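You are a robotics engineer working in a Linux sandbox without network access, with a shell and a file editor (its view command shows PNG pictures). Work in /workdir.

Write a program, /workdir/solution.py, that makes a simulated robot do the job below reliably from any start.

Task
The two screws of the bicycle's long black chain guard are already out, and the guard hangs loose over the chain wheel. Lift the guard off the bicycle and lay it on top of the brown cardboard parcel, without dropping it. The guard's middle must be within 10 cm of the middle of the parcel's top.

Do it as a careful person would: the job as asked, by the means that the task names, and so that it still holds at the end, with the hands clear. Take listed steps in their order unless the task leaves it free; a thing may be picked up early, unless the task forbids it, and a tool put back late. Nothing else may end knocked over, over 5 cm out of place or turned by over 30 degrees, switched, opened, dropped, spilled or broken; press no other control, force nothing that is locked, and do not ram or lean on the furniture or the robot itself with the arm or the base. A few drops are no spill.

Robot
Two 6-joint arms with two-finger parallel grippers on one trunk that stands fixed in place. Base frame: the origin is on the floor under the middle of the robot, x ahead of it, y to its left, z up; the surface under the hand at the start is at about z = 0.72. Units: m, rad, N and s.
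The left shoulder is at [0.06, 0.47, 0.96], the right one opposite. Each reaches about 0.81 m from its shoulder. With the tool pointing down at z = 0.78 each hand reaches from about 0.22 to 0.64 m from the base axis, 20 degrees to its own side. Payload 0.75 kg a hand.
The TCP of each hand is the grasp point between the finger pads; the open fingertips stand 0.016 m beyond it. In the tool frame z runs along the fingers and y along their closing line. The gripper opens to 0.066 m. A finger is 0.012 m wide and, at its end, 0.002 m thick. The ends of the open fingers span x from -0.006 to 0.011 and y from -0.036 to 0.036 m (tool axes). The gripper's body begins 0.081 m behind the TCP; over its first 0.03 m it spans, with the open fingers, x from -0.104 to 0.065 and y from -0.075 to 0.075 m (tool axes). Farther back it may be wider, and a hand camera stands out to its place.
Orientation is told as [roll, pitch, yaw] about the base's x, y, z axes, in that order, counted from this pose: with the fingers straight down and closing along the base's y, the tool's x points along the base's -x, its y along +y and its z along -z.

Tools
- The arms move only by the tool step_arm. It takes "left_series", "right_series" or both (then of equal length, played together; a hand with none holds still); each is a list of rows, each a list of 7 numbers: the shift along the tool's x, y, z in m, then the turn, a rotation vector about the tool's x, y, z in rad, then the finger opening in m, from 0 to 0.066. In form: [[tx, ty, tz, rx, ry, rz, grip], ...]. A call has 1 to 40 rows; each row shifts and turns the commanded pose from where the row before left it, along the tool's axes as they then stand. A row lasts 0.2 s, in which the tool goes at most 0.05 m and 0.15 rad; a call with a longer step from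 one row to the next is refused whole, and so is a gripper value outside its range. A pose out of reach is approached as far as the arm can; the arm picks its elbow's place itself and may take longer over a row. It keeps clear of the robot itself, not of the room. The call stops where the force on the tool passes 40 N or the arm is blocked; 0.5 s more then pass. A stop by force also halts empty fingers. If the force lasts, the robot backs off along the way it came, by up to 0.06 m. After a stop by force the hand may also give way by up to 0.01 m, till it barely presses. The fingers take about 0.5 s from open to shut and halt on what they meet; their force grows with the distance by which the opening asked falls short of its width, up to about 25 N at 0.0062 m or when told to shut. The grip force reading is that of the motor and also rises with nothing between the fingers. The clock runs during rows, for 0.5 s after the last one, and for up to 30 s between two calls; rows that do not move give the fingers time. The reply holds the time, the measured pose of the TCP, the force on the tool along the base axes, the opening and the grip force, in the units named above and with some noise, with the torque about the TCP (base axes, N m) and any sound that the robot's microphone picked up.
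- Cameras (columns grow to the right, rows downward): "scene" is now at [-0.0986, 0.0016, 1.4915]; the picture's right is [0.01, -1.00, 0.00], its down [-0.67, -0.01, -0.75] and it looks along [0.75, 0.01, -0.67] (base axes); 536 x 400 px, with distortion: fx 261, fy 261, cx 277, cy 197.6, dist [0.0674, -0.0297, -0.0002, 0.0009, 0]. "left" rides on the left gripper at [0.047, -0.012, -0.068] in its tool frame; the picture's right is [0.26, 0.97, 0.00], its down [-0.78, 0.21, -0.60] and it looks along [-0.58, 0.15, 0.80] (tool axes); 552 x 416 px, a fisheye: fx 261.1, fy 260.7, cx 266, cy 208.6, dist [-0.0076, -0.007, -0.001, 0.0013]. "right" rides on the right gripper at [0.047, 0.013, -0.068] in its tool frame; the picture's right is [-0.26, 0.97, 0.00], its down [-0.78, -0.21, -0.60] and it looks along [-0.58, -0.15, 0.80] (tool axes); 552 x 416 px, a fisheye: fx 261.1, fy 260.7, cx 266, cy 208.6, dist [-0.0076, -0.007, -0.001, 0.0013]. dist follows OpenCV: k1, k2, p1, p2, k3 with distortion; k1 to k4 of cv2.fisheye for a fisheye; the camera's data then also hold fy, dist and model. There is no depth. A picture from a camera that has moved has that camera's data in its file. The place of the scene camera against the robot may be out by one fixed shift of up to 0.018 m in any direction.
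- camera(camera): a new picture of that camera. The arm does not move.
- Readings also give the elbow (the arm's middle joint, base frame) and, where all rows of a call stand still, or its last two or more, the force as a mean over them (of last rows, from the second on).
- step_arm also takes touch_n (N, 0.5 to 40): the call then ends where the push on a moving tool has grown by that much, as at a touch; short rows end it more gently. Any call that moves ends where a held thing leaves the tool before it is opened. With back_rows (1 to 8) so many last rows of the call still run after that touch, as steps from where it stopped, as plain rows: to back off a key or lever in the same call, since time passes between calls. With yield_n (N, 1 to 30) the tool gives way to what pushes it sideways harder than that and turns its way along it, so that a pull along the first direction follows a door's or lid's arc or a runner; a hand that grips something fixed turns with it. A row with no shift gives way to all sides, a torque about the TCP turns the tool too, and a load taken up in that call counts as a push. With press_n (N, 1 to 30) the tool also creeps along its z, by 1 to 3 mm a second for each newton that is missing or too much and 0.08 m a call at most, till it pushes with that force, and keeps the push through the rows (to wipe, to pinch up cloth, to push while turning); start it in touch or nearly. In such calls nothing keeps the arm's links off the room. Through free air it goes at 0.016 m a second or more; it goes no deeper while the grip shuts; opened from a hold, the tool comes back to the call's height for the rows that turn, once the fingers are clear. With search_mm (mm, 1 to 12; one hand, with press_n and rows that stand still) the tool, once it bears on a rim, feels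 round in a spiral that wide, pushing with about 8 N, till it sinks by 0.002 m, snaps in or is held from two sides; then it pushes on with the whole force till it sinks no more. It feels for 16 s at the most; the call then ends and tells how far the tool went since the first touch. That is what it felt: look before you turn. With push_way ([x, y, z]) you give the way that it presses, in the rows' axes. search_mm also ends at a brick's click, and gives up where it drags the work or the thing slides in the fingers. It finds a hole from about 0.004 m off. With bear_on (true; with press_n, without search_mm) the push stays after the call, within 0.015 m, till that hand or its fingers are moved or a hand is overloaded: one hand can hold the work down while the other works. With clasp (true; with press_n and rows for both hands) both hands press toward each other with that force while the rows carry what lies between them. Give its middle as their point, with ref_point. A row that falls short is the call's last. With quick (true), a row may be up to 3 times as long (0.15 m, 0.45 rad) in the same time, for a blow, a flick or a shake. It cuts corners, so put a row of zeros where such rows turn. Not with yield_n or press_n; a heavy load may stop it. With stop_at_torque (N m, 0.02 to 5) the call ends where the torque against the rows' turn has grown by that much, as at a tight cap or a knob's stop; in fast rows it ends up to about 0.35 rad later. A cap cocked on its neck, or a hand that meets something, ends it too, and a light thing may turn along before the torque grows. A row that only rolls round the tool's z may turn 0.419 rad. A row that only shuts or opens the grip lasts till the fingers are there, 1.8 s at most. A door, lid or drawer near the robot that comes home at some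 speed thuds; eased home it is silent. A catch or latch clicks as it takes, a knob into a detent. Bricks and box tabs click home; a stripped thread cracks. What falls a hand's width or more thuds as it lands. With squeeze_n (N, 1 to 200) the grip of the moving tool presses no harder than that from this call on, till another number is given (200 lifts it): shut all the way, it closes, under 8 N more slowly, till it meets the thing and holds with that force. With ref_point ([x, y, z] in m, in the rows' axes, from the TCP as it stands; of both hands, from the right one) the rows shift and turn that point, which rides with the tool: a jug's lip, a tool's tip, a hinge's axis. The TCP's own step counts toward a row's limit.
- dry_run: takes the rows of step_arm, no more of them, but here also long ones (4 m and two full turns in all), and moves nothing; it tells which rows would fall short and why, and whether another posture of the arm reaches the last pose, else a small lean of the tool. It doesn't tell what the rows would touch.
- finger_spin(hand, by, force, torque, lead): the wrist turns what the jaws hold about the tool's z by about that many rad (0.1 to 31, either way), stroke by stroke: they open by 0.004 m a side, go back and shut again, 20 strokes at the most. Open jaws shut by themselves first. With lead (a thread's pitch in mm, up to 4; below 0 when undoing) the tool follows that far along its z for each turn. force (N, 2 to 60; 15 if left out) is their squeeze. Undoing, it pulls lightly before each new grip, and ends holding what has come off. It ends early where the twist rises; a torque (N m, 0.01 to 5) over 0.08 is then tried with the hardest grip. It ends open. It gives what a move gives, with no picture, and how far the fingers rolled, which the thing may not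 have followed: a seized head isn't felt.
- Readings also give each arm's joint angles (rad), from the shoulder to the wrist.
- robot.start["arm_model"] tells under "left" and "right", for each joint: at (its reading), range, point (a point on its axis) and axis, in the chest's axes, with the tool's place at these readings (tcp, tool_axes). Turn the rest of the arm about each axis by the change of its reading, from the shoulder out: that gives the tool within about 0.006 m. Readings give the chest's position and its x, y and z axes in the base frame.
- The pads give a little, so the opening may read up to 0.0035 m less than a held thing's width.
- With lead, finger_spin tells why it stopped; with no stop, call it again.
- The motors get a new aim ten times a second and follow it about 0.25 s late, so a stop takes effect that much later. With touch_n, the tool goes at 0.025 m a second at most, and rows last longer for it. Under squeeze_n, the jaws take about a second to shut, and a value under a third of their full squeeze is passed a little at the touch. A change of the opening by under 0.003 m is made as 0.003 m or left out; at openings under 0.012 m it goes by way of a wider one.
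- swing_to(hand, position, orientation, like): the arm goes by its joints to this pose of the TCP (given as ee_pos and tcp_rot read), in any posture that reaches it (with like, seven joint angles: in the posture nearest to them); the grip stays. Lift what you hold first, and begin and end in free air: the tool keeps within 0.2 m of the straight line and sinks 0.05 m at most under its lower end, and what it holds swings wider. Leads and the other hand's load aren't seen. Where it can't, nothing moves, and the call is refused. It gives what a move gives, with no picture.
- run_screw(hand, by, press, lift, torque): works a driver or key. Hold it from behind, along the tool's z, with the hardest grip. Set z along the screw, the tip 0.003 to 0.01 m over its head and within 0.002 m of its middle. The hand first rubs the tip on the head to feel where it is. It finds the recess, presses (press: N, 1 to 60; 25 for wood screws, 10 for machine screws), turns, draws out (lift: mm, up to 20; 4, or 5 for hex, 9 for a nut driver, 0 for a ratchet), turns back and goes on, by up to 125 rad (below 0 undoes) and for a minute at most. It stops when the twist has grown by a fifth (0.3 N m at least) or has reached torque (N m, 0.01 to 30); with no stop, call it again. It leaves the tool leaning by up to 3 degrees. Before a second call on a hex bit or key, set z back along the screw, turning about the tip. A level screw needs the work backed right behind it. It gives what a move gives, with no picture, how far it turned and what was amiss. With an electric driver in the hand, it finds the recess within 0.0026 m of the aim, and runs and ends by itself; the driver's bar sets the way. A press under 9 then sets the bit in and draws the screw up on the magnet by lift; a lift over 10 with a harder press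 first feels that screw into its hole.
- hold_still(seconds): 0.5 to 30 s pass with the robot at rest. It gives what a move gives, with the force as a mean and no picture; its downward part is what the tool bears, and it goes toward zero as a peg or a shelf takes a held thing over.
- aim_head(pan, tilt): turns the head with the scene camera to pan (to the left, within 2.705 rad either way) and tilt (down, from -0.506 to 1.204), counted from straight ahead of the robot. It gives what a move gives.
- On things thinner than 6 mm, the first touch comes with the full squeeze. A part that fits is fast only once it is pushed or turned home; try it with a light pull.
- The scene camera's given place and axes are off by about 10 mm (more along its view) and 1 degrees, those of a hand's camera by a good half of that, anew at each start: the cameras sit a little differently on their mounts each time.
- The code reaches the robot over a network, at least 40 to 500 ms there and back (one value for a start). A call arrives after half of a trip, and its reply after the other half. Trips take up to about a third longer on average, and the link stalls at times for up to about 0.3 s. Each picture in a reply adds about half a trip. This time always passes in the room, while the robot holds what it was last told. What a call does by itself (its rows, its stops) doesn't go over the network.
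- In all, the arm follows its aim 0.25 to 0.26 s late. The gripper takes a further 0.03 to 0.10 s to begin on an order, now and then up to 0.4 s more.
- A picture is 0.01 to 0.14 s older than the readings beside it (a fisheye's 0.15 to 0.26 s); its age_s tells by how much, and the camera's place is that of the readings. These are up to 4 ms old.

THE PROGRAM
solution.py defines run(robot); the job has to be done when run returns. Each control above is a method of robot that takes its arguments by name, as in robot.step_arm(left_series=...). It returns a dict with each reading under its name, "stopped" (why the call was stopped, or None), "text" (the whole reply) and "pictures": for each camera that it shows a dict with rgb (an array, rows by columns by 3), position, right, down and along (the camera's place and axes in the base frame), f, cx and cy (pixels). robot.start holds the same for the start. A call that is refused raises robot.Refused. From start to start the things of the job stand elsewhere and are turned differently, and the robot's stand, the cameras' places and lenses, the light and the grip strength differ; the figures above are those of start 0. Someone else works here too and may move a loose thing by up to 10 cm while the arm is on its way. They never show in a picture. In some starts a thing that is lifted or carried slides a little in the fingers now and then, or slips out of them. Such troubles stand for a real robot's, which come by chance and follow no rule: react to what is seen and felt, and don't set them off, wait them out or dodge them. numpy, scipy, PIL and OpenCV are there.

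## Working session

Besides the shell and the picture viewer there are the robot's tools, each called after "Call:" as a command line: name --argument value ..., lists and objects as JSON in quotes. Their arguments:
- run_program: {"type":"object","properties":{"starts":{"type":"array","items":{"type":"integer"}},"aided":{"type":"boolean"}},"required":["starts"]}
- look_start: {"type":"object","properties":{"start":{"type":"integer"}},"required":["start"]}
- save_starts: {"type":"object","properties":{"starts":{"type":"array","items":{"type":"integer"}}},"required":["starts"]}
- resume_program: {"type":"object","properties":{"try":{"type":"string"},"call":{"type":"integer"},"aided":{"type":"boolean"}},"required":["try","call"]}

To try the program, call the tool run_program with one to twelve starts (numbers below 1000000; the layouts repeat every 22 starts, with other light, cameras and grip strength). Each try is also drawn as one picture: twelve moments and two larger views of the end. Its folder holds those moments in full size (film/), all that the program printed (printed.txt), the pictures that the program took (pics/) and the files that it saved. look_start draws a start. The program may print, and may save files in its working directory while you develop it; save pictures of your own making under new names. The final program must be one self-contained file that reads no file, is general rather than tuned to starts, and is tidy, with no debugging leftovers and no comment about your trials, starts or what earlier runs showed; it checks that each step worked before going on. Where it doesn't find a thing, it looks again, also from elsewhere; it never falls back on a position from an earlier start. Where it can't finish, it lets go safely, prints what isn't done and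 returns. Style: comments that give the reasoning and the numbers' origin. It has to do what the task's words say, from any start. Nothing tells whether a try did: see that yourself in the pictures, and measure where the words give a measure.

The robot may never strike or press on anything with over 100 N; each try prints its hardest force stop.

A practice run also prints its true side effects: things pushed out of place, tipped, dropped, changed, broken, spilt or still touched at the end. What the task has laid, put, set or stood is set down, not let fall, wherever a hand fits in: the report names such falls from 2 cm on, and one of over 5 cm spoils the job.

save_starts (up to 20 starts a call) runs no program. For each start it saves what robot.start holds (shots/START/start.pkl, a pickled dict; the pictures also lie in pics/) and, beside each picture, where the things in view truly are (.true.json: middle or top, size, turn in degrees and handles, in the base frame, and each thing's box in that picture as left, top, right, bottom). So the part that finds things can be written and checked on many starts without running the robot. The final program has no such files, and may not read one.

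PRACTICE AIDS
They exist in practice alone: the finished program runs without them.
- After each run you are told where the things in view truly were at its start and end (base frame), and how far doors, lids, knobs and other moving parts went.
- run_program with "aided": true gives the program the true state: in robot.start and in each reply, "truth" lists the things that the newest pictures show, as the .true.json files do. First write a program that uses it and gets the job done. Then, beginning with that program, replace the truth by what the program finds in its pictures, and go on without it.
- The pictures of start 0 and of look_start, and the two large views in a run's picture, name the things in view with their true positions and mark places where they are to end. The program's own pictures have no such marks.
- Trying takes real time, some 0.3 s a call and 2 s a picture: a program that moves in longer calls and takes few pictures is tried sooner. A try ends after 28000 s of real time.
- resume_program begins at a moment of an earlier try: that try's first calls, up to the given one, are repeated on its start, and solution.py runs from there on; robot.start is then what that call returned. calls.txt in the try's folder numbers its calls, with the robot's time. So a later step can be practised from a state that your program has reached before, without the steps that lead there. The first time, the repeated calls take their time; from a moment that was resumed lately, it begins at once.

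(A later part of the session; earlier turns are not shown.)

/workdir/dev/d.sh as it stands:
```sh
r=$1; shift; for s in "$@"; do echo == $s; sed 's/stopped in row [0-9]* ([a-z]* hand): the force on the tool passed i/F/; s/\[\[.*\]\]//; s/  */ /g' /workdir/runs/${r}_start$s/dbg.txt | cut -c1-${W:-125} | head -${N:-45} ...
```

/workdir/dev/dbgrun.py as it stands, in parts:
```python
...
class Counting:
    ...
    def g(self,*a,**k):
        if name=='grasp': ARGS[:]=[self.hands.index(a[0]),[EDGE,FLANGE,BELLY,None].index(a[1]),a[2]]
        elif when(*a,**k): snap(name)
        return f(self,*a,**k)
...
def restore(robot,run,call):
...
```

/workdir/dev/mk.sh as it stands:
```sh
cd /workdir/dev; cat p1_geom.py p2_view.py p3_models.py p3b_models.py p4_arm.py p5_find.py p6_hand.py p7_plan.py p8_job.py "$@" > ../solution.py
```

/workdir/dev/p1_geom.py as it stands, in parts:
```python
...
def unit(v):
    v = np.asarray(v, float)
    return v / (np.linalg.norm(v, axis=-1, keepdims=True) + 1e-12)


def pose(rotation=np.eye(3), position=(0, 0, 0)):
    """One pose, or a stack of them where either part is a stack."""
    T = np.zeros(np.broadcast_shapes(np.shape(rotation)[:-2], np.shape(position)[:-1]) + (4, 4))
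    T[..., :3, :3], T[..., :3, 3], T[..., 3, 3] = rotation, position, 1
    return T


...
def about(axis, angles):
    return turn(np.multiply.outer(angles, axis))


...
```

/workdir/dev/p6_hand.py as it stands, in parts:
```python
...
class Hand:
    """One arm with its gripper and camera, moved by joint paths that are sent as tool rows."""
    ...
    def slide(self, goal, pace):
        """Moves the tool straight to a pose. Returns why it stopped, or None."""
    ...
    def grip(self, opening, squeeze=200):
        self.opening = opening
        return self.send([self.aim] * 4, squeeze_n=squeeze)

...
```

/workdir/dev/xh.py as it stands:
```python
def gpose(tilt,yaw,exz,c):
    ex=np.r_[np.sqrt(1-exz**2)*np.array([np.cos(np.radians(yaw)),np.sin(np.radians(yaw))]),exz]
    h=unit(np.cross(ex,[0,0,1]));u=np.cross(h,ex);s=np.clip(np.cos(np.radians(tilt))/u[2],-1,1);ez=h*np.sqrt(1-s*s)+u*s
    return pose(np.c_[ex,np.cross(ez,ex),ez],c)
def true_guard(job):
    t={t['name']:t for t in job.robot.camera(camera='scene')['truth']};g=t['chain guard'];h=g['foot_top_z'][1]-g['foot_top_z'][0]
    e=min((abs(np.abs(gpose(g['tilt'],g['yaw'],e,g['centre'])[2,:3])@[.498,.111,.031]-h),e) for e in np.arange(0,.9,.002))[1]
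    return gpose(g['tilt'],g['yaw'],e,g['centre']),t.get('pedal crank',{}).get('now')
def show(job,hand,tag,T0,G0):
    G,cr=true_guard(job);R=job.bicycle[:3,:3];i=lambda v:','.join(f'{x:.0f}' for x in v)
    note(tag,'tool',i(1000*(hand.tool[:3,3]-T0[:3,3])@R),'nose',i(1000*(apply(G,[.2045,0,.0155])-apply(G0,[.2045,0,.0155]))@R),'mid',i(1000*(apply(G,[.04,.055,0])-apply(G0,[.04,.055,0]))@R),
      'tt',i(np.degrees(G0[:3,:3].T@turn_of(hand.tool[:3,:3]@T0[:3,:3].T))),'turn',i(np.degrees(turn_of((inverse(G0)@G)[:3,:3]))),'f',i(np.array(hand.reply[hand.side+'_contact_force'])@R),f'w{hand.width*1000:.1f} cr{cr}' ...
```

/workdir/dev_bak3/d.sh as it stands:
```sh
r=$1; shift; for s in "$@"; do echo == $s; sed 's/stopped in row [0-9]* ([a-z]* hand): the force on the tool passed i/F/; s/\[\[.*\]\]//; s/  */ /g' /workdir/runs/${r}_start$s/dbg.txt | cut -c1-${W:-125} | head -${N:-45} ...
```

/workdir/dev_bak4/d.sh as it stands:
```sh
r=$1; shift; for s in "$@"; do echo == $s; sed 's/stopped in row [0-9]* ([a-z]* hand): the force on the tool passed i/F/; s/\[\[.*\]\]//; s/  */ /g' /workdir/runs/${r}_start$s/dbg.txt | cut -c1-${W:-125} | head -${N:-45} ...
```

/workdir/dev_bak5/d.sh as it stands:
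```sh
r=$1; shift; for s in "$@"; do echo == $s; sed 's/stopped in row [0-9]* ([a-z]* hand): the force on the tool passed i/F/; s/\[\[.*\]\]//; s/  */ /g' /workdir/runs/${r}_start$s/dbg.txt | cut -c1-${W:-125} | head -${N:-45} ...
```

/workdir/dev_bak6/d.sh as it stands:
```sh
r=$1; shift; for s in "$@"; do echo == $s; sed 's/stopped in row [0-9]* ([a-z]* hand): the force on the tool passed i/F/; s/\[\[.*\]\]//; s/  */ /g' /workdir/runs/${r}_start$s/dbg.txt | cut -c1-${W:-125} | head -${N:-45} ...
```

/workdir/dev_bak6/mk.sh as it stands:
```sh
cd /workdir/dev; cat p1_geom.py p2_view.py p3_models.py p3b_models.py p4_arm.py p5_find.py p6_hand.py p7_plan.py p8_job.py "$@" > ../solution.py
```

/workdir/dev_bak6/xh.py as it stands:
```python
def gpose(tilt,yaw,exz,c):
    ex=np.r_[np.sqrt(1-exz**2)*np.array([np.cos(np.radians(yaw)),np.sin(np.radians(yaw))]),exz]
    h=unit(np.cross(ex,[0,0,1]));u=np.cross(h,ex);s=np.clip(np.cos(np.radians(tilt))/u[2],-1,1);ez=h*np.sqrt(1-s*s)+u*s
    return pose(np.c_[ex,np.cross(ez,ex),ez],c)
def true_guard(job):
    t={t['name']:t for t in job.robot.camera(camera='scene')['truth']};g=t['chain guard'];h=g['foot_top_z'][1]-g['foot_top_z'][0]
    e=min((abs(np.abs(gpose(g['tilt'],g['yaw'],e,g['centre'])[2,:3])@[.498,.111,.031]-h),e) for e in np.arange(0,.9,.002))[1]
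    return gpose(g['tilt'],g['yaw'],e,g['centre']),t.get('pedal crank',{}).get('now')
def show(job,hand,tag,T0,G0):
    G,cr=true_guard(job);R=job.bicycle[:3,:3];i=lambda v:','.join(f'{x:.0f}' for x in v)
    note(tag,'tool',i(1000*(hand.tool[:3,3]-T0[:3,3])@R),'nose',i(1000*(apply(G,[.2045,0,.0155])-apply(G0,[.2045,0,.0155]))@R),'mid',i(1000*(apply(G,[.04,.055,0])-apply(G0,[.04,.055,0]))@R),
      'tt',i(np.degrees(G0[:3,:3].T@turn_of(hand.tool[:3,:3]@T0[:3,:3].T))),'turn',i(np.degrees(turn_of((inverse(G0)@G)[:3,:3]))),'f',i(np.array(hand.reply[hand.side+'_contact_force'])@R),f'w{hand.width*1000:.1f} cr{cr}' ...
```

Call:
run_program --starts '[609,610,611,612,613,614,615,616,617,618,619,620]'

```text
start 609: the program ran to its end; ended at 103 s after 52 calls; force stops 0; side effects: none; picture: runs/097_start609/film.png
truly, at the start (base frame, m): chain guard middle [0.555, 0.273, 1.022], turned -92.0 degrees; parcel middle [0.485, 0.047, 0.795], turned -37.0 degrees; rear guard bracket middle [0.549, 0.387, 1.11], turned to 0.0 degrees (shut 0.0, open 0.0); front wheel middle [0.572, -0.471, 1.063], turned to -0.6 degrees (shut 0.0, open 360.0); stand catch middle [0.53, 0.681, 1.092], turned to -0.0 degrees (shut 0.0, open 90.0); rear sprocket middle [0.565, 0.647, 1.112], turned to -2.3 degrees (shut 0.0, open 360.0); right pedal middle [0.462, 0.282, 0.942], turned to 0.0 degrees (shut 0.0, open 360.0); rear wheel middle [0.612, 0.647, 1.112], turned to 0.0 degrees (shut 0.0, open 360.0); rear brake stirrup middle [0.609, 0.292, 1.053], slid to -0.0 (shut 0.0, open 0.004); front brake stirrup middle [0.589, -0.298, 1.407], slid to -0.0 (shut 0.0, open 0.004); flat screwdriver middle [0.356, -0.524, 0.731], turned -30.0 degrees; bicycle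 middle [0.612, 0.374, 1.34], turned -90.0 degrees; bicycle stand middle [0.611, 0.63, 0.887], turned to -0.0 degrees (shut 0.0, open 72.0); rear guard screw middle [0.35, -0.35, 0.727], turned -90.0 degrees; pedal crank middle [0.599, 0.147, 1.058], turned to -1.0 degrees (shut 0.0, open 360.0)
truly, at the end (base frame, m): chain guard middle [0.441, 0.05, 0.885], turned -76.0 degrees; parcel middle [0.485, 0.047, 0.795], turned -37.0 degrees; rear guard bracket middle [0.549, 0.387, 1.11], turned to -0.0 degrees (shut 0.0, open 0.0); front wheel middle [0.572, -0.471, 1.062], turned to -0.6 degrees (shut 0.0, open 360.0); rear sprocket middle [0.565, 0.647, 1.112], turned to -3.4 degrees (shut 0.0, open 360.0); right pedal middle [0.462, 0.281, 0.941], turned to 0.0 degrees (shut 0.0, open 360.0); rear wheel middle [0.612, 0.647, 1.112], turned to 0.0 degrees (shut 0.0, open 360.0); rear brake stirrup middle [0.609, 0.292, 1.053], slid to -0.0 (shut 0.0, open 0.004); front brake stirrup middle [0.589, -0.298, 1.407], slid to -0.0 (shut 0.0, open 0.004); flat screwdriver middle [0.356, -0.524, 0.731], turned -30.0 degrees; bicycle middle [0.612, 0.374, 1.34], turned -90.0 degrees
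truly, parts that move: rear guard bracket turns from 0 (shut) to 0 (open) degrees: 0 at the start, 0 to 0 on the way, -0 at the end; front wheel turns from 0 (shut) to 360 (open) degrees: -0.6 at the start, -0.6 to -0.6 on the way, -0.6 at the end; stand catch turns from 0 (shut) to 90 (open) degrees: -0 at the start, -0 to -0 on the way, -0 at the end; rear sprocket turns from 0 (shut) to 360 (open) degrees: -2.3 at the start, -3.5 to -2.3 on the way, -3.4 at the end; right pedal turns from 0 (shut) to 360 (open) degrees: 0 at the start, 0 to 0 on the way, 0 at the end; rear wheel turns from 0 (shut) to 360 (open) degrees: 0 at the start, 0 to 0 on the way, 0 at the end; rear brake stirrup slides from 0 (shut) to 4 (open) mm: -0 at the start, -0 to -0 on the way, -0 at the end; front brake stirrup slides from 0 (shut) to 4 (open) mm: -0 at the start, -0 to -0 on the way, -0 at the end
The guard lies on the parcel.

start 610: the program ran to its end; ended at 117 s after 55 calls; force stops 0; side effects: none; picture: runs/097_start610/film.png
truly, at the start (base frame, m): chain guard middle [0.555, 0.273, 1.022], turned -92.0 degrees; parcel middle [0.385, 0.05, 0.795], turned -116.0 degrees; rear guard bracket middle [0.549, 0.387, 1.11], turned to 0.0 degrees (shut 0.0, open 0.0); front wheel middle [0.572, -0.471, 1.063], turned to -0.6 degrees (shut 0.0, open 360.0); rear sprocket middle [0.565, 0.647, 1.112], turned to -2.3 degrees (shut 0.0, open 360.0); right pedal middle [0.462, 0.282, 0.942], turned to 0.0 degrees (shut 0.0, open 360.0); rear wheel middle [0.612, 0.647, 1.112], turned to 0.0 degrees (shut 0.0, open 360.0); rear brake stirrup middle [0.609, 0.292, 1.053], slid to -0.0 (shut 0.0, open 0.004); front brake stirrup middle [0.589,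 -0.298, 1.407], slid to -0.0 (shut 0.0, open 0.004); flat screwdriver middle [0.356, -0.524, 0.731], turned -30.0 degrees; bicycle middle [0.612, 0.374, 1.34], turned -90.0 degrees; bicycle stand middle [0.611, 0.63, 0.887], turned to -0.0 degrees (shut 0.0, open 72.0); rear guard screw middle [0.35, -0.35, 0.727], turned -90.0 degrees
truly, at the end (base frame, m): chain guard middle [0.402, 0.057, 0.885], turned -86.0 degrees; parcel middle [0.385, 0.05, 0.795], turned -116.0 degrees; rear guard bracket middle [0.549, 0.387, 1.11], turned to -0.0 degrees (shut 0.0, open 0.0); front wheel middle [0.572, -0.471, 1.062], turned to -0.6 degrees (shut 0.0, open 360.0); rear sprocket middle [0.565, 0.647, 1.112], turned to -3.5 degrees (shut 0.0, open 360.0); right pedal middle [0.462, 0.281, 0.941], turned to 0.0 degrees (shut 0.0, open 360.0); rear wheel middle [0.612, 0.647, 1.112], turned to 0.0 degrees (shut 0.0, open 360.0); rear brake stirrup middle [0.609, 0.292, 1.053], slid to -0.0 (shut 0.0, open 0.004); spray bottle trigger middle [0.43, -0.783, 0.945], turned to -0.0 degrees (shut 0.0, open 20.0); front brake stirrup middle [0.588, -0.298, 1.406], slid to -0.0 (shut 0.0, open 0.004); flat screwdriver middle [0.356, -0.524, 0.731], turned -30.0 degrees; bicycle middle [0.612, 0.374, 1.34], turned -90.0 degrees; front guard screw middle [0.35, -0.4, 0.727], turned -90.0 degrees; rear guard screw middle [0.35, -0.35, 0.727], turned -90.0 degrees
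truly, parts that move: rear guard bracket turns from 0 (shut) to 0 (open) degrees: 0 at the start, 0 to 0 on the way, -0 at the end; front wheel turns from 0 (shut) to 360 (open) degrees: -0.6 at the start, -0.6 to -0.6 on the way, -0.6 at the end; rear sprocket turns from 0 (shut) to 360 (open) degrees: -2.3 at the start, -3.5 to -2.3 on the way, -3.5 at the end; right pedal turns from 0 (shut) to 360 (open) degrees: 0 at the start, 0 to 0 on the way, 0 at the end; rear wheel turns from 0 (shut) to 360 (open) degrees: 0 at the start, 0 to 0 on the way, 0 at the end; rear brake stirrup slides from 0 (shut) to 4 (open) mm: -0 at the start, -0 to -0 on the way, -0 at the end; front brake stirrup slides from 0 (shut) to 4 (open) mm: -0 at the start, -0 to -0 on the way, -0 at the end; bicycle stand turns from 0 (shut) to 72 (open) degrees: -0 at the start, -0 to -0 on the way, -0 at the end
The guard lies on the parcel.

start 611: the program ran to its end; ended at 153 s after 72 calls; force stops 1, the hardest at 40 N; side effects: none; picture: runs/097_start611/film.png
truly, at the start (base frame, m): chain guard middle [0.655, 0.173, 1.022], turned -92.0 degrees; parcel middle [0.558, -0.226, 0.795], turned 41.0 degrees; stand catch middle [0.63, 0.581, 1.092], turned to -0.0 degrees (shut 0.0, open 90.0); rear sprocket middle [0.665, 0.547, 1.112], turned to -2.3 degrees (shut 0.0, open 360.0); front wheel middle [0.672, -0.571, 1.063], turned to -0.6 degrees (shut 0.0, open 360.0); rear guard bracket middle [0.649, 0.287, 1.11], turned to 0.0 degrees (shut 0.0, open 0.0); rear wheel middle [0.712, 0.547, 1.112], turned to 0.0 degrees (shut 0.0, open 360.0); right pedal middle [0.562, 0.182, 0.942], turned to 0.0 degrees (shut 0.0, open 360.0)
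truly, at the end (base frame, m): chain guard middle [0.593, -0.22, 0.885], turned 134.0 degrees; parcel middle [0.558, -0.226, 0.795], turned 41.0 degrees; front wheel middle [0.672, -0.571, 1.062], turned to -0.6 degrees (shut 0.0, open 360.0); rear guard bracket middle [0.649, 0.287, 1.11], turned to -0.0 degrees (shut 0.0, open 0.0); rear wheel middle [0.712, 0.547, 1.112], turned to 0.0 degrees (shut 0.0, open 360.0)
truly, parts that move: stand catch turns from 0 (shut) to 90 (open) degrees: -0 at the start, -0 to -0 on the way, -0 at the end; rear sprocket turns from 0 (shut) to 360 (open) degrees: -2.3 at the start, -3.9 to -2.3 on the way, -3.9 at the end; front wheel turns from 0 (shut) to 360 (open) degrees: -0.6 at the start, -0.6 to -0.6 on the way, -0.6 at the end; rear guard bracket turns from 0 (shut) to 0 (open) degrees: 0 at the start, 0 to 0 on the way, -0 at the end; rear wheel turns from 0 (shut) to 360 (open) degrees: 0 at the start, 0 to 0 on the way, 0 at the end; right pedal turns from 0 (shut) to 360 (open) degrees: 0 at the start, 0 to 0 on the way, 0 at the end; rear brake stirrup slides from 0 (shut) to 4 (open) mm: -0 at the start, -0 to -0 on the way, -0 at the end; pedal crank turns from 0 (shut) to 360 (open) degrees: -1 at the start, -1.6 to -1 on the way, -1.6 at the end
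The guard lies on the parcel.

start 612: the program ran to its end; ended at 154 s after 78 calls; force stops 0; side effects: none; picture: runs/097_start612/film.png
truly, at the start (base frame, m): chain guard middle [0.655, 0.173, 1.022], turned -92.0 degrees; parcel middle [0.495, -0.238, 0.795], turned 21.0 degrees; stand catch middle [0.63, 0.581, 1.092], turned to -0.0 degrees (shut 0.0, open 90.0); rear sprocket middle [0.665, 0.547, 1.112], turned to -2.3 degrees (shut 0.0, open 360.0); rear guard bracket middle [0.649, 0.287, 1.11], turned to 0.0 degrees (shut 0.0, open 0.0); front wheel middle [0.672, -0.571, 1.063], turned to -0.6 degrees (shut 0.0, open 360.0); rear wheel middle [0.712, 0.547, 1.112], turned to 0.0 degrees (shut 0.0, open 360.0); right pedal middle [0.562, 0.182, 0.942], turned to 0.0 degrees (shut 0.0, open 360.0)
truly, at the end (base frame, m): chain guard middle [0.483, -0.233, 0.885], turned -153.0 degrees; parcel middle [0.495, -0.238, 0.795], turned 21.0 degrees; front wheel middle [0.672, -0.571, 1.063], turned to -0.6 degrees (shut 0.0, open 360.0); rear guard bracket middle [0.65, 0.287, 1.11], turned to -0.0 degrees (shut 0.0, open 0.0); rear wheel middle [0.712, 0.547, 1.112], turned to 0.0 degrees (shut 0.0, open 360.0)
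truly, parts that move: stand catch turns from 0 (shut) to 90 (open) degrees: -0 at the start, -0 to -0 on the way, -0 at the end; rear sprocket turns from 0 (shut) to 360 (open) degrees: -2.3 at the start, -3.6 to -2.3 on the way, -3.6 at the end; rear guard bracket turns from 0 (shut) to 0 (open) degrees: 0 at the start, 0 to 0 on the way, -0 at the end; front wheel turns from 0 (shut) to 360 (open) degrees: -0.6 at the start, -0.6 to -0.6 on the way, -0.6 at the end; rear wheel turns from 0 (shut) to 360 (open) degrees: 0 at the start, 0 to 0 on the way, 0 at the end; right pedal turns from 0 (shut) to 360 (open) degrees: 0 at the start, 0 to 0 on the way, 0 at the end; rear brake stirrup slides from 0 (shut) to 4 (open) mm: -0 at the start, -0 to -0 on the way, -0 at the end; bicycle stand turns from 0 (shut) to 72 (open) degrees: -0 at the start, -0 to -0 on the way, -0 at the end
The guard lies on the parcel.

start 613: the program ran to its end; ended at 146 s after 74 calls; force stops 0; side effects: none; picture: runs/097_start613/film.png
truly, at the start (base frame, m): chain guard middle [0.605, 0.073, 1.022], turned -92.0 degrees; parcel middle [0.477, -0.249, 0.795], turned -102.0 degrees; stand catch middle [0.58, 0.481, 1.092], turned to -0.0 degrees (shut 0.0, open 90.0); rear sprocket middle [0.615, 0.447, 1.112], turned to -2.3 degrees (shut 0.0, open 360.0); rear wheel middle [0.662, 0.447, 1.112], turned to 0.0 degrees (shut 0.0, open 360.0); front wheel middle [0.622, -0.671, 1.063], turned to -0.6 degrees (shut 0.0, open 360.0); rear guard bracket middle [0.599, 0.187, 1.11], turned to 0.0 degrees (shut 0.0, open 0.0); front brake stirrup middle [0.639, -0.498, 1.407], slid to -0.0 (shut 0.0, open 0.004); long brake rod middle [0.639, -0.235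, 1.269], slid to -0.0 (shut -0.001, open 0.005); upper bell crank middle [0.64, -0.375, 1.423], turned to -0.0 degrees (shut -3.0, open 15.0)
truly, at the end (base frame, m): chain guard middle [0.497, -0.255, 0.885], turned 30.0 degrees; parcel middle [0.477, -0.249, 0.795], turned -102.0 degrees; rear wheel middle [0.662, 0.447, 1.112], turned to 0.0 degrees (shut 0.0, open 360.0); front wheel middle [0.622, -0.671, 1.062], turned to -0.6 degrees (shut 0.0, open 360.0); front brake stirrup middle [0.638, -0.498, 1.406], slid to -0.0 (shut 0.0, open 0.004); rear guard bracket middle [0.599, 0.187, 1.11], turned to -0.0 degrees (shut 0.0, open 0.0); long brake rod middle [0.639, -0.235, 1.269], slid to -0.0 (shut -0.001, open 0.005); upper bell crank middle [0.64, -0.375, 1.423], turned to -0.0 degrees (shut -3.0, open 15.0)
truly, parts that move: stand catch turns from 0 (shut) to 90 (open) degrees: -0 at the start, -0 to -0 on the way, -0 at the end; rear sprocket turns from 0 (shut) to 360 (open) degrees: -2.3 at the start, -3.3 to -2.3 on the way, -3.3 at the end; rear wheel turns from 0 (shut) to 360 (open) degrees: 0 at the start, 0 to 0 on the way, 0 at the end; front wheel turns from 0 (shut) to 360 (open) degrees: -0.6 at the start, -0.6 to -0.6 on the way, -0.6 at the end; rear guard bracket turns from 0 (shut) to 0 (open) degrees: 0 at the start, 0 to 0 on the way, -0 at the end; front brake stirrup slides from 0 (shut) to 4 (open) mm: -0 at the start, -0 to -0 on the way, -0 at the end; long brake rod slides from -1 (shut) to 5 (open) mm: -0 at the start, -0 to -0 on the way, -0 at the end; upper bell crank turns from -3 (shut) to 15 (open) degrees: -0 at the start, -0 to -0 on the way, -0 at the end
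The guard lies on the parcel.

start 614: the program ran to its end; ended at 158 s after 78 calls; force stops 3, the hardest at 40 N; side effects: none; picture: runs/097_start614/film.png
truly, at the start (base frame, m): chain guard middle [0.705, 0.223, 1.022], turned -92.0 degrees; parcel middle [0.552, -0.071, 0.795], turned -156.0 degrees; stand catch middle [0.68, 0.631, 1.092], turned to -0.0 degrees (shut 0.0, open 90.0); rear guard bracket middle [0.699, 0.337, 1.11], turned to 0.0 degrees (shut 0.0, open 0.0); rear sprocket middle [0.715, 0.597, 1.112], turned to -2.3 degrees (shut 0.0, open 360.0); front wheel middle [0.722, -0.521, 1.063], turned to -0.6 degrees (shut 0.0, open 360.0); right pedal middle [0.612, 0.232, 0.942], turned to 0.0 degrees (shut 0.0, open 360.0)
truly, at the end (base frame, m): chain guard middle [0.563, -0.061, 0.885], turned 155.0 degrees; parcel middle [0.552, -0.071, 0.795], turned -156.0 degrees; stand catch middle [0.68, 0.631, 1.092], turned to -0.0 degrees (shut 0.0, open 90.0); rear guard bracket middle [0.699, 0.337, 1.11], turned to -0.0 degrees (shut 0.0, open 0.0); front wheel middle [0.722, -0.521, 1.062], turned to -0.6 degrees (shut 0.0, open 360.0); rear sprocket middle [0.715, 0.597, 1.112], turned to -47.9 degrees (shut 0.0, open 360.0)
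truly, parts that move: stand catch turns from 0 (shut) to 90 (open) degrees: -0 at the start, -0 to -0 on the way, -0 at the end; rear guard bracket turns from 0 (shut) to 0 (open) degrees: 0 at the start, 0 to 0 on the way, -0 at the end; rear sprocket turns from 0 (shut) to 360 (open) degrees: -2.3 at the start, -47.9 to -2.3 on the way, -47.9 at the end; front wheel turns from 0 (shut) to 360 (open) degrees: -0.6 at the start, -0.6 to -0.6 on the way, -0.6 at the end; right pedal turns from 0 (shut) to 360 (open) degrees: 0 at the start, 0 to 0 on the way, 0 at the end; rear brake stirrup slides from 0 (shut) to 4 (open) mm: -0 at the start, -0 to -0 on the way, -0 at the end; rear wheel turns from 0 (shut) to 360 (open) degrees: 0 at the start, 0 to 0 on the way, 0 at the end; pedal crank turns from 0 (shut) to 360 (open) degrees: -1 at the start, -19.9 to -1 on the way, -19.9 at the end
The guard lies on the parcel.

start 615: the program ran to its end; ended at 101 s after 53 calls; force stops 0; side effects: none; picture: runs/097_start615/film.png
truly, at the start (base frame, m): chain guard middle [0.555, 0.273, 1.022], turned -92.0 degrees; parcel middle [0.385, 0.036, 0.795], turned -44.0 degrees; rear guard bracket middle [0.549, 0.387, 1.11], turned to 0.0 degrees (shut 0.0, open 0.0); front wheel middle [0.572, -0.471, 1.063], turned to -0.6 degrees (shut 0.0, open 360.0); stand catch middle [0.53, 0.681, 1.092], turned to -0.0 degrees (shut 0.0, open 90.0); rear sprocket middle [0.565, 0.647, 1.112], turned to -2.3 degrees (shut 0.0, open 360.0); right pedal middle [0.462, 0.282, 0.942], turned to 0.0 degrees (shut 0.0, open 360.0); rear wheel middle [0.612, 0.647, 1.112], turned to 0.0 degrees (shut 0.0, open 360.0); rear brake stirrup middle [0.609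, 0.292, 1.053], slid to -0.0 (shut 0.0, open 0.004); front brake stirrup middle [0.589, -0.298, 1.407], slid to -0.0 (shut 0.0, open 0.004); flat screwdriver middle [0.356, -0.524, 0.731], turned -30.0 degrees; bicycle middle [0.612, 0.374, 1.34], turned -90.0 degrees; bicycle stand middle [0.611, 0.63, 0.887], turned to -0.0 degrees (shut 0.0, open 72.0)
truly, at the end (base frame, m): chain guard middle [0.36, 0.028, 0.885], turned -85.0 degrees; parcel middle [0.385, 0.036, 0.795], turned -44.0 degrees; rear guard bracket middle [0.549, 0.387, 1.11], turned to -0.0 degrees (shut 0.0, open 0.0); front wheel middle [0.572, -0.471, 1.062], turned to -0.6 degrees (shut 0.0, open 360.0); rear sprocket middle [0.565, 0.647, 1.113], turned to -3.8 degrees (shut 0.0, open 360.0); right pedal middle [0.462, 0.281, 0.941], turned to 0.0 degrees (shut 0.0, open 360.0); rear wheel middle [0.612, 0.647, 1.112], turned to 0.0 degrees (shut 0.0, open 360.0); rear brake stirrup middle [0.609, 0.292, 1.053], slid to -0.0 (shut 0.0, open 0.004); front brake stirrup middle [0.589, -0.298, 1.407], slid to -0.0 (shut 0.0, open 0.004); flat screwdriver middle [0.356, -0.524, 0.731], turned -30.0 degrees; bicycle middle [0.612, 0.374, 1.34], turned -90.0 degrees; front guard screw middle [0.35, -0.4, 0.727], turned -90.0 degrees; rear guard screw middle [0.35, -0.35, 0.727], turned -90.0 degrees
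truly, parts that move: rear guard bracket turns from 0 (shut) to 0 (open) degrees: 0 at the start, 0 to 0 on the way, -0 at the end; front wheel turns from 0 (shut) to 360 (open) degrees: -0.6 at the start, -0.6 to -0.6 on the way, -0.6 at the end; stand catch turns from 0 (shut) to 90 (open) degrees: -0 at the start, -0 to -0 on the way, -0 at the end; rear sprocket turns from 0 (shut) to 360 (open) degrees: -2.3 at the start, -3.8 to -2.3 on the way, -3.8 at the end; right pedal turns from 0 (shut) to 360 (open) degrees: 0 at the start, 0 to 0 on the way, 0 at the end; rear wheel turns from 0 (shut) to 360 (open) degrees: 0 at the start, 0 to 0 on the way, 0 at the end; rear brake stirrup slides from 0 (shut) to 4 (open) mm: -0 at the start, -0 to -0 on the way, -0 at the end; front brake stirrup slides from 0 (shut) to 4 (open) mm: -0 at the start, -0 to -0 on the way, -0 at the end
The guard lies on the parcel.

start 616: the program ran to its end; ended at 116 s after 53 calls; force stops 0; side effects: none; picture: runs/097_start616/film.png
truly, at the start (base frame, m): chain guard middle [0.605, 0.323, 1.022], turned -92.0 degrees; parcel middle [0.441, -0.056, 0.795], turned 61.0 degrees; rear guard bracket middle [0.599, 0.437, 1.11], turned to 0.0 degrees (shut 0.0, open 0.0); right pedal middle [0.512, 0.332, 0.942], turned to 0.0 degrees (shut 0.0, open 360.0); front wheel middle [0.622, -0.421, 1.063], turned to -0.6 degrees (shut 0.0, open 360.0); rear sprocket middle [0.615, 0.697, 1.112], turned to -2.3 degrees (shut 0.0, open 360.0); rear brake stirrup middle [0.659, 0.342, 1.053], slid to -0.0 (shut 0.0, open 0.004); rear wheel middle [0.662, 0.697, 1.112], turned to 0.0 degrees (shut 0.0, open 360.0); flat screwdriver middle [0.406, -0.474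, 0.731], turned -30.0 degrees
truly, at the end (base frame, m): chain guard middle [0.425, -0.069, 0.885], turned -120.0 degrees; parcel middle [0.441, -0.056, 0.795], turned 61.0 degrees; rear guard bracket middle [0.599, 0.437, 1.11], turned to -0.0 degrees (shut 0.0, open 0.0); front wheel middle [0.622, -0.421, 1.062], turned to -0.6 degrees (shut 0.0, open 360.0); right pedal middle [0.512, 0.33, 0.94], turned to 0.0 degrees (shut 0.0, open 360.0); rear brake stirrup middle [0.659, 0.342, 1.053], slid to -0.0 (shut 0.0, open 0.004); flat screwdriver middle [0.406, -0.474, 0.731], turned -30.0 degrees; rear wheel middle [0.662, 0.697, 1.112], turned to 0.0 degrees (shut 0.0, open 360.0)
truly, parts that move: rear guard bracket turns from 0 (shut) to 0 (open) degrees: 0 at the start, 0 to 0 on the way, -0 at the end; right pedal turns from 0 (shut) to 360 (open) degrees: 0 at the start, 0 to 0 on the way, 0 at the end; front wheel turns from 0 (shut) to 360 (open) degrees: -0.6 at the start, -0.6 to -0.6 on the way, -0.6 at the end; rear sprocket turns from 0 (shut) to 360 (open) degrees: -2.3 at the start, -4 to -2.3 on the way, -4 at the end; rear brake stirrup slides from 0 (shut) to 4 (open) mm: -0 at the start, -0 to -0 on the way, -0 at the end; rear wheel turns from 0 (shut) to 360 (open) degrees: 0 at the start, 0 to 0 on the way, 0 at the end; pedal crank turns from 0 (shut) to 360 (open) degrees: -1 at the start, -1.7 to -1 on the way, -1.7 at the end; bicycle stand turns from 0 (shut) to 72 (open) degrees: -0 at the start, -0 to -0 on the way, -0 at the end
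The guard lies on the parcel.

start 617: the program ran to its end; ended at 155 s after 74 calls; force stops 0; side effects: none; picture: runs/097_start617/film.png
truly, at the start (base frame, m): chain guard middle [0.555, 0.073, 1.022], turned -92.0 degrees; parcel middle [0.374, -0.302, 0.795], turned 119.0 degrees; stand catch middle [0.53, 0.481, 1.092], turned to -0.0 degrees (shut 0.0, open 90.0); rear sprocket middle [0.565, 0.447, 1.112], turned to -2.3 degrees (shut 0.0, open 360.0); rear wheel middle [0.612, 0.447, 1.112], turned to 0.0 degrees (shut 0.0, open 360.0); front wheel middle [0.572, -0.671, 1.063], turned to -0.6 degrees (shut 0.0, open 360.0); rear guard bracket middle [0.549, 0.187, 1.11], turned to 0.0 degrees (shut 0.0, open 0.0); front brake stirrup middle [0.589, -0.498, 1.407], slid to -0.0 (shut 0.0, open 0.004); long brake rod middle [0.589, -0.235, 1.269], slid to -0.0 (shut -0.001, open 0.005); bicycle stand middle [0.611, 0.43, 0.887], turned to -0.0 degrees (shut 0.0, open 72.0)
truly, at the end (base frame, m): chain guard middle [0.385, -0.287, 0.885], turned 76.0 degrees; parcel middle [0.374, -0.302, 0.795], turned 119.0 degrees; rear wheel middle [0.612, 0.447, 1.112], turned to 0.0 degrees (shut 0.0, open 360.0); front wheel middle [0.572, -0.671, 1.062], turned to -0.6 degrees (shut 0.0, open 360.0); front brake stirrup middle [0.589, -0.498, 1.407], slid to -0.0 (shut 0.0, open 0.004); rear guard bracket middle [0.549, 0.187, 1.11], turned to -0.0 degrees (shut 0.0, open 0.0); long brake rod middle [0.589, -0.235, 1.269], slid to -0.0 (shut -0.001, open 0.005); upper bell crank middle [0.59, -0.375, 1.423], turned to -0.0 degrees (shut -3.0, open 15.0); front guard bracket middle [0.558, -0.15, 1.087], turned to 0.0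 degrees (shut 0.0, open 0.0); bicycle stand middle [0.611, 0.43, 0.887], turned to -0.0 degrees (shut 0.0, open 72.0)
truly, parts that move: stand catch turns from 0 (shut) to 90 (open) degrees: -0 at the start, -0 to -0 on the way, -0 at the end; rear sprocket turns from 0 (shut) to 360 (open) degrees: -2.3 at the start, -3.8 to -2.3 on the way, -3.8 at the end; rear wheel turns from 0 (shut) to 360 (open) degrees: 0 at the start, 0 to 0 on the way, 0 at the end; front wheel turns from 0 (shut) to 360 (open) degrees: -0.6 at the start, -0.6 to -0.6 on the way, -0.6 at the end; rear guard bracket turns from 0 (shut) to 0 (open) degrees: 0 at the start, 0 to 0 on the way, -0 at the end; front brake stirrup slides from 0 (shut) to 4 (open) mm: -0 at the start, -0 to -0 on the way, -0 at the end; long brake rod slides from -1 (shut) to 5 (open) mm: -0 at the start, -0 to -0 on the way, -0 at the end; bicycle stand turns from 0 (shut) to 72 (open) degrees: -0 at the start, -0 to -0 on the way, -0 at the end
The guard lies on the parcel.

start 618: the program ran to its end; ended at 101 s after 56 calls; force stops 0; side effects: none; picture: runs/097_start618/film.png
truly, at the start (base frame, m): chain guard middle [0.555, 0.273, 1.022], turned -92.0 degrees; parcel middle [0.486, -0.033, 0.795], turned 112.0 degrees; rear guard bracket middle [0.549, 0.387, 1.11], turned to 0.0 degrees (shut 0.0, open 0.0); front wheel middle [0.572, -0.471, 1.063], turned to -0.6 degrees (shut 0.0, open 360.0); rear sprocket middle [0.565, 0.647, 1.112], turned to -2.3 degrees (shut 0.0, open 360.0); right pedal middle [0.462, 0.282, 0.942], turned to 0.0 degrees (shut 0.0, open 360.0); rear wheel middle [0.612, 0.647, 1.112], turned to 0.0 degrees (shut 0.0, open 360.0);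 rear brake stirrup middle [0.609, 0.292, 1.053], slid to -0.0 (shut 0.0, open 0.004); front brake stirrup middle [0.589, -0.298, 1.407], slid to -0.0 (shut 0.0, open 0.004); flat screwdriver middle [0.356, -0.524, 0.731], turned -30.0 degrees; bicycle middle [0.612, 0.374, 1.34], turned -90.0 degrees; bicycle stand middle [0.611, 0.63, 0.887], turned to -0.0 degrees (shut 0.0, open 72.0)
truly, at the end (base frame, m): chain guard middle [0.501, -0.068, 0.885], turned -155.0 degrees; parcel middle [0.486, -0.033, 0.795], turned 112.0 degrees; rear guard bracket middle [0.55, 0.387, 1.11], turned to -0.0 degrees (shut 0.0, open 0.0); front wheel middle [0.572, -0.471, 1.063], turned to -0.6 degrees (shut 0.0, open 360.0); rear sprocket middle [0.565, 0.647, 1.113], turned to -3.2 degrees (shut 0.0, open 360.0); right pedal middle [0.462, 0.281, 0.941], turned to 0.0 degrees (shut 0.0, open 360.0); rear wheel middle [0.612, 0.647, 1.112], turned to 0.0 degrees (shut 0.0, open 360.0); rear brake stirrup middle [0.609, 0.292, 1.053], slid to -0.0 (shut 0.0, open 0.004); spray bottle trigger middle [0.43, -0.783, 0.945], turned to -0.0 degrees (shut 0.0, open 20.0); front brake stirrup middle [0.589, -0.298, 1.407], slid to -0.0 (shut 0.0, open 0.004); flat screwdriver middle [0.356, -0.524, 0.731], turned -30.0 degrees; bicycle middle [0.612, 0.374, 1.34], turned -90.0 degrees
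truly, parts that move: rear guard bracket turns from 0 (shut) to 0 (open) degrees: 0 at the start, 0 to 0 on the way, -0 at the end; front wheel turns from 0 (shut) to 360 (open) degrees: -0.6 at the start, -0.6 to -0.6 on the way, -0.6 at the end; rear sprocket turns from 0 (shut) to 360 (open) degrees: -2.3 at the start, -3.5 to -2.3 on the way, -3.2 at the end; right pedal turns from 0 (shut) to 360 (open) degrees: 0 at the start, 0 to 0 on the way, 0 at the end; rear wheel turns from 0 (shut) to 360 (open) degrees: 0 at the start, 0 to 0 on the way, 0 at the end; rear brake stirrup slides from 0 (shut) to 4 (open) mm: -0 at the start, -0 to -0 on the way, -0 at the end; front brake stirrup slides from 0 (shut) to 4 (open) mm: -0 at the start, -0 to -0 on the way, -0 at the end; bicycle stand turns from 0 (shut) to 72 (open) degrees: -0 at the start, -0 to -0 on the way, -0 at the end
The guard lies on the parcel.

start 619: the program ran to its end; ended at 186 s after 75 calls; force stops 7, the hardest at 40 N; side effects: none; picture: runs/097_start619/film.png
truly, at the start (base frame, m): chain guard middle [0.705, 0.223, 1.022], turned -92.0 degrees; parcel middle [0.534, -0.097, 0.795], turned 102.0 degrees; stand catch middle [0.68, 0.631, 1.092], turned to -0.0 degrees (shut 0.0, open 90.0); rear guard bracket middle [0.699, 0.337, 1.11], turned to 0.0 degrees (shut 0.0, open 0.0); front wheel middle [0.722, -0.521, 1.063], turned to -0.6 degrees (shut 0.0, open 360.0); rear sprocket middle [0.715, 0.597, 1.112], turned to -2.3 degrees (shut 0.0, open 360.0); right pedal middle [0.612, 0.232, 0.942], turned to 0.0 degrees (shut 0.0, open 360.0)
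truly, at the end (base frame, m): chain guard middle [0.562, -0.099, 0.885], turned 127.0 degrees; parcel middle [0.534, -0.097, 0.795], turned 102.0 degrees; stand catch middle [0.68, 0.631, 1.092], turned to -0.0 degrees (shut 0.0, open 90.0); rear guard bracket middle [0.7, 0.337, 1.11], turned to -0.0 degrees (shut 0.0, open 0.0); front wheel middle [0.722, -0.521, 1.062], turned to -0.6 degrees (shut 0.0, open 360.0); rear sprocket middle [0.715, 0.597, 1.113], turned to -97.4 degrees (shut 0.0, open 360.0)
truly, parts that move: stand catch turns from 0 (shut) to 90 (open) degrees: -0 at the start, -0 to -0 on the way, -0 at the end; rear guard bracket turns from 0 (shut) to 0 (open) degrees: 0 at the start, 0 to 0 on the way, -0 at the end; front wheel turns from 0 (shut) to 360 (open) degrees: -0.6 at the start, -0.6 to -0.6 on the way, -0.6 at the end; rear sprocket turns from 0 (shut) to 360 (open) degrees: -2.3 at the start, -97.4 to -2.3 on the way, -97.4 at the end; right pedal turns from 0 (shut) to 360 (open) degrees: 0 at the start, 0 to 0 on the way, 0 at the end; rear brake stirrup slides from 0 (shut) to 4 (open) mm: -0 at the start, -0 to -0 on the way, -0 at the end; rear wheel turns from 0 (shut) to 360 (open) degrees: 0 at the start, 0 to 0 on the way, 0 at the end; pedal crank turns from 0 (shut) to 360 (open) degrees: -1 at the start, -40.6 to -1 on the way, -40.6 at the end
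The guard lies on the parcel.

start 620: the program ran to its end; ended at 166 s after 75 calls; force stops 0; side effects: none; picture: runs/097_start620/film.png
truly, at the start (base frame, m): chain guard middle [0.605, 0.123, 1.022], turned -92.0 degrees; parcel middle [0.456, -0.118, 0.795], turned 30.0 degrees; stand catch middle [0.58, 0.531, 1.092], turned to -0.0 degrees (shut 0.0, open 90.0); rear sprocket middle [0.615, 0.497, 1.112], turned to -2.3 degrees (shut 0.0, open 360.0); rear wheel middle [0.662, 0.497, 1.112], turned to 0.0 degrees (shut 0.0, open 360.0); front wheel middle [0.622, -0.621, 1.063], turned to -0.6 degrees (shut 0.0, open 360.0); rear guard bracket middle [0.599, 0.237, 1.11], turned to 0.0 degrees (shut 0.0, open 0.0); front brake stirrup middle [0.639, -0.448, 1.407], slid to -0.0 (shut 0.0, open 0.004)
truly, at the end (base frame, m): chain guard middle [0.494, -0.094, 0.885], turned 149.0 degrees; parcel middle [0.456, -0.118, 0.795], turned 30.0 degrees; stand catch middle [0.58, 0.531, 1.092], turned to -0.0 degrees (shut 0.0, open 90.0); rear sprocket middle [0.615, 0.497, 1.112], turned to -3.7 degrees (shut 0.0, open 360.0); rear wheel middle [0.662, 0.497, 1.112], turned to 0.0 degrees (shut 0.0, open 360.0); front wheel middle [0.622, -0.621, 1.062], turned to -0.6 degrees (shut 0.0, open 360.0); rear guard bracket middle [0.599, 0.237, 1.11], turned to -0.0 degrees (shut 0.0, open 0.0); front brake stirrup middle [0.639, -0.448, 1.406], slid to -0.0 (shut 0.0, open 0.004)
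truly, parts that move: stand catch turns from 0 (shut) to 90 (open) degrees: -0 at the start, -0 to -0 on the way, -0 at the end; rear sprocket turns from 0 (shut) to 360 (open) degrees: -2.3 at the start, -3.7 to -2.3 on the way, -3.7 at the end; rear wheel turns from 0 (shut) to 360 (open) degrees: 0 at the start, 0 to 0 on the way, 0 at the end; front wheel turns from 0 (shut) to 360 (open) degrees: -0.6 at the start, -0.6 to -0.6 on the way, -0.6 at the end; rear guard bracket turns from 0 (shut) to 0 (open) degrees: 0 at the start, 0 to 0 on the way, -0 at the end; front brake stirrup slides from 0 (shut) to 4 (open) mm: -0 at the start, -0 to -0 on the way, -0 at the end; right pedal turns from 0 (shut) to 360 (open) degrees: 0 at the start, 0 to 0 on the way, 0 at the end; bicycle stand turns from 0 (shut) to 72 (open) degrees: -0 at the start, -0 to -0 on the way, -0 at the end
The guard lies on the parcel.
```

```bash
cd /workdir/dev; N=24 W=125 sh d.sh 097 619; N=18 W=125 sh d.sh 097 614;  N=15 W=125 sh d.sh 096 600 603
```

```text
== 619
[0] survey [ 725 211 1026] [ 553 -105] s2.00 z-0.30 cr221
pick left E 74 [4. 4.4 4.4 4.9]
[1] see 0.83 6,87,90
[2] see 0.85 5,90,103
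[3] see 0.84 22,86,30
[4] see 0.84 35,61,17
 in [1 1 1] [0 0 0] w58
#20 grip
shut 0.0456
 ! t43 n7 e71 p[ 685 190 1081] q[0.29, 0.61, 0.99, 0.84, 0.63, -1.68] f[ -1 5 -18]
 [ 2 2 -23] [1 2 0] w42
 ! t45 n4 e70 p[ 685 189 1082] q[0.3, 0.61, 0.99, 0.83, 0.63, -1.68] f[ 5 3 -16]
 ! t47 n9 e102 p[ 685 188 1083] q[0.3, 0.61, 0.98, 0.79, 0.63, -1.63] f[ 4 8 -26]
 [ 9 9 -33] [1 3 1] w41
 ! t50 n14 row 7 F e127 p[ 684 188 1084] q[0.3, 0.61, 0.98, 0.79, 0.63, -1.62] f[-8 4 0]
 ! t54 n24 row 19 F e63 p[ 682 189 1084] q[0.3, 0.59, 1.0, 0.76, 0.62, -1.6] f[-6 2 -2]
 stopped in row 19 (left hand): the force on the tool passed [ 15 14 -44] [1 3 2] w39
 ! t57 n16 row 11 F e75 p[ 678 191 1084] q[0.3, 0.58, 1.01, 0.75, 0.63, -1.6] f[-1 0 0]
 ! t62 n28 row 24 F e74 p[ 676 192 1085] q[0.31, 0.57, 1.02, 0.73, 0.64, -1.59] f[-3 2 0]
 stopped in row 24 (left hand): the force on the tool passed [ 18 18 -54] [3 4 1] w35
 ! t66 n17 row 12 F e72 p[ 664 193 1085] q[0.31, 0.52, 1.1, 0.74, 0.61, -1.65] f[-14 4 -7]
 ! t71 n29 row 22 F e66 p[ 658 192 1090] q[0.32, 0.49, 1.13, 0.75, 0.59, -1.67] f[-2 -1 -2]
 ! t76 n26 row 25 F e65 p[ 654 190 1091] q[0.32, 0.48, 1.14, 0.76, 0.59, -1.68] f[ 0 0 -1]
 stopped in row 25 (left hand): the force on the tool passed [ 18 16 -48] [5 1 0] w31
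== 614
[0] survey [ 720 234 1019] [570 -63] s2.00 z-0.29 cr221
pick left E 73 [3.7 3.9 4.2 4.8 4.7]
[1] see 0.88 -9,92,93
[2] see 0.91 10,94,107
[3] see 0.83 24,89,31
[4] see 0.81 36,63,15
 in [1 0 0] [0 0 0] w58
#22 grip
shut 0.0454
 ! t40 n6 e70 p[ 681 190 1084] q[0.32, 0.58, 1.0, 0.66, 0.6, -1.6] f[ 9 1 -16]
 [ 4 3 -21] [1 2 0] w41
 ! t41 n4 e69 p[ 681 190 1084] q[0.32, 0.58, 1.0, 0.65, 0.6, -1.6] f[ 10 1 -14]
 ! t44 n9 e99 p[ 680 189 1085] q[0.33, 0.58, 1.0, 0.6, 0.6, -1.54] f[ 23 1 -20]
 [ 11 10 -31] [1 3 1] w40
 ! t45 n14 row 5 F e118 p[ 680 189 1084] q[0.33, 0.58, 1.0, 0.6, 0.61, -1.54] f[-12 5 -2]
 ! t49 n24 row 19 F e61 p[ 677 190 1085] q[0.33, 0.56, 1.01, 0.57, 0.61, -1.52] f[-9 3 -4]
 stopped in row 19 (left hand): the force on the tool passed [ 17 16 -44] [2 3 2] w38
 ! t52 n16 row 9 F e73 p[ 672 192 1085] q[0.34, 0.55, 1.03, 0.56, 0.61, -1.52] f[-9 4 -3]
== 600
[0] survey [ 661 275 1025] [ 472 -121] s2.00 z-0.29 cr221
pick left E 44 [2.2 2.3 2.4 2.4 2.5 2.7 3.1]
[1] see 0.82 18,111,100
[2] see 0.80 33,92,27
[3] see 0.78 39,65,15
 in [ 1 0 -1] [0 0 0] w58
#17 grip
shut 0.0415
 [ 0 -3 -7] [ 0 1 -1] w37
 ! t47 n6 e71 p[ 631 243 1100] q[0.29, 0.36, 1.2, 0.42, 0.73, -1.36] f[ 11 0 -19]
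 [ 5 6 -18] [1 1 1] w36
 ! t50 n9 row 9 : the arm was blocked; the comma e94 p[ 626 239 1106] q[0.3, 0.36, 1.17, 0.38, 0.77, -1.31] f[3 1 4]
 stopped in row 9 (left hand): the arm was blocked; the comma[ 10 6 -25] [1 2 1] w35
 [ 12 8 -37] [3 2 0] w33
 ! t54 n14 row 2 F e89 p[ 619 240 1104] q[0.31, 0.34, 1.2, 0.35, 0.78, -1.32] f[-6 2 -4]
== 603
[0] survey [ 709 244 1037] [566 -58] s2.00 z-0.29 cr221
pick left E 73 [3.7 3.8 4.1 4.6 4.5 5.4]
[1] see 0.85 -5,116,100
[2] see 0.86 9,92,109
[3] see 0.83 25,86,28
[4] see 0.81 36,63,16
 in [ 0 0 -2] [0 0 0] w58
#20 grip
shut 0.0458
 [-1 -4 -8] [ 0 1 -1] w40
 ! t50 n5 e77 p[ 683 189 1100] q[0.31, 0.59, 0.94, 0.7, 0.65, -1.52] f[ 4 1 -18]
 [ 4 3 -17] [1 1 0] w39
 ! t52 n8 row 6 F e98 p[ 682 189 1099] q[0.31, 0.59, 0.94, 0.67, 0.66, -1.49] f[-12 5 -2]
 [ 8 8 -29] [2 2 1] w36
 [-4 -8 1] [-1 1 0] w30
```

```bash
cd /workdir/dev; cat > x11.py <<'EOF'
def run(robot):
    import os,re
    k=int(re.findall(r'start(\d+)',os.getcwd())[-1]);RUN,CALL=CASES[k]
    job,(hand,fam,num)=restore(robot,RUN,CALL);T0=hand.tool;G0,_=true_guard(job);B=job.bicycle;g=job.guard
    ahead,up,away=B[:3,0],unit(Z-g[2,2]*g[:3,2]),-B[:3,1];sq=None
    for n,r,*s in STEPS:
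        if n!=sq:
            hand.grip(0,n);show(job,hand,f'grip{n}',T0,G0)
            if sq is None: T0=hand.tool
            sq=n
        T=pose(about(g[:3,0],np.radians(r))@T0[:3,:3],T0[:3,3]+np.array(s)/1000@[ahead,up,away])
        st=hand.slide(T,Hand.SLOW);show(job,hand,f'{r} {s}',T0,G0)
        if not hand.holds: return
CASES={619:('097_start619',20),614:('097_start614',22),600:('096_start600',17),603:('096_start603',20)}
EOF
cat > xs.py <<'EOF'
STEPS=[(15,0,3,32,-11),(15,0,3,32,-11),(15,0,14,36,-9),(200,0,16,50,-6),(200,0,16,62,2),(200,0,16,68,14),(200,0,16,68,35),(200,0,16,68,60)]
EOF
sh mk.sh dbgrun.py xh.py x11.py xs.py
```

```text
(no output)
```

Call:
resume_program --try "runs/097_start619" --call 20 --aided true

```text
start 619: the program ran to its end; ended at 102 s after 31 calls; force stops 14, the hardest at 40 N; side effects: chain guard is still touched; picture: runs/098_start619/film.png
truly, at the start (base frame, m): chain guard middle [0.705, 0.223, 1.022], turned -92.0 degrees; parcel middle [0.534, -0.097, 0.795], turned 102.0 degrees; stand catch middle [0.68, 0.631, 1.092], turned to -0.0 degrees (shut 0.0, open 90.0); rear guard bracket middle [0.699, 0.337, 1.11], turned to 0.0 degrees (shut 0.0, open 0.0); front wheel middle [0.722, -0.521, 1.063], turned to -0.6 degrees (shut 0.0, open 360.0); rear sprocket middle [0.715, 0.597, 1.112], turned to -2.3 degrees (shut 0.0, open 360.0); right pedal middle [0.612, 0.232, 0.942], turned to 0.0 degrees (shut 0.0, open 360.0)
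truly, at the end (base frame, m): chain guard middle [0.661, 0.212, 1.063], turned -94.0 degrees; parcel middle [0.534, -0.097, 0.795], turned 102.0 degrees; pedal crank middle [0.748, 0.097, 1.058], turned to -38.9 degrees (shut 0.0, open 360.0); rear brake stirrup middle [0.759, 0.242, 1.053], slid to -0.0 (shut 0.0, open 0.004); rear guard bracket middle [0.699, 0.337, 1.11], turned to -0.0 degrees (shut 0.0, open 0.0); front guard bracket middle [0.707, 0.0, 1.087], turned to 0.0 degrees (shut 0.0, open 0.0); right pedal middle [0.612, 0.132, 0.884], turned to 0.0 degrees (shut 0.0, open 360.0); long brake rod middle [0.739, -0.085, 1.269], slid to -0.0 (shut -0.001, open 0.005); left pedal middle [0.911, 0.062, 1.233], turned to 0.0 degrees (shut 0.0, open 360.0); bicycle middle [0.762, 0.324, 1.34], turned -90.0 degrees; rear sprocket middle [0.715, 0.597, 1.112], turned to -93.4 degrees (shut 0.0, open 360.0); front wheel middle [0.721, -0.521, 1.062], turned to -0.6 degrees (shut 0.0, open 360.0); rear wheel middle [0.762, 0.597, 1.112], turned to 3.3 degrees (shut 0.0, open 360.0)
truly, parts that move: stand catch turns from 0 (shut) to 90 (open) degrees: -0 at the start, -0 to -0 on the way, -0 at the end; rear guard bracket turns from 0 (shut) to 0 (open) degrees: 0 at the start, 0 to 0 on the way, -0 at the end; front wheel turns from 0 (shut) to 360 (open) degrees: -0.6 at the start, -0.6 to -0.6 on the way, -0.6 at the end; rear sprocket turns from 0 (shut) to 360 (open) degrees: -2.3 at the start, -93.4 to -2.3 on the way, -93.4 at the end; right pedal turns from 0 (shut) to 360 (open) degrees: 0 at the start, 0 to 0 on the way, 0 at the end; rear brake stirrup slides from 0 (shut) to 4 (open) mm: -0 at the start, -0 to -0 on the way, -0 at the end; rear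 wheel turns from 0 (shut) to 360 (open) degrees: 0 at the start, 0 to 3.3 on the way, 3.3 at the end; pedal crank turns from 0 (shut) to 360 (open) degrees: -1 at the start, -38.9 to -1 on the way, -38.9 at the end
```

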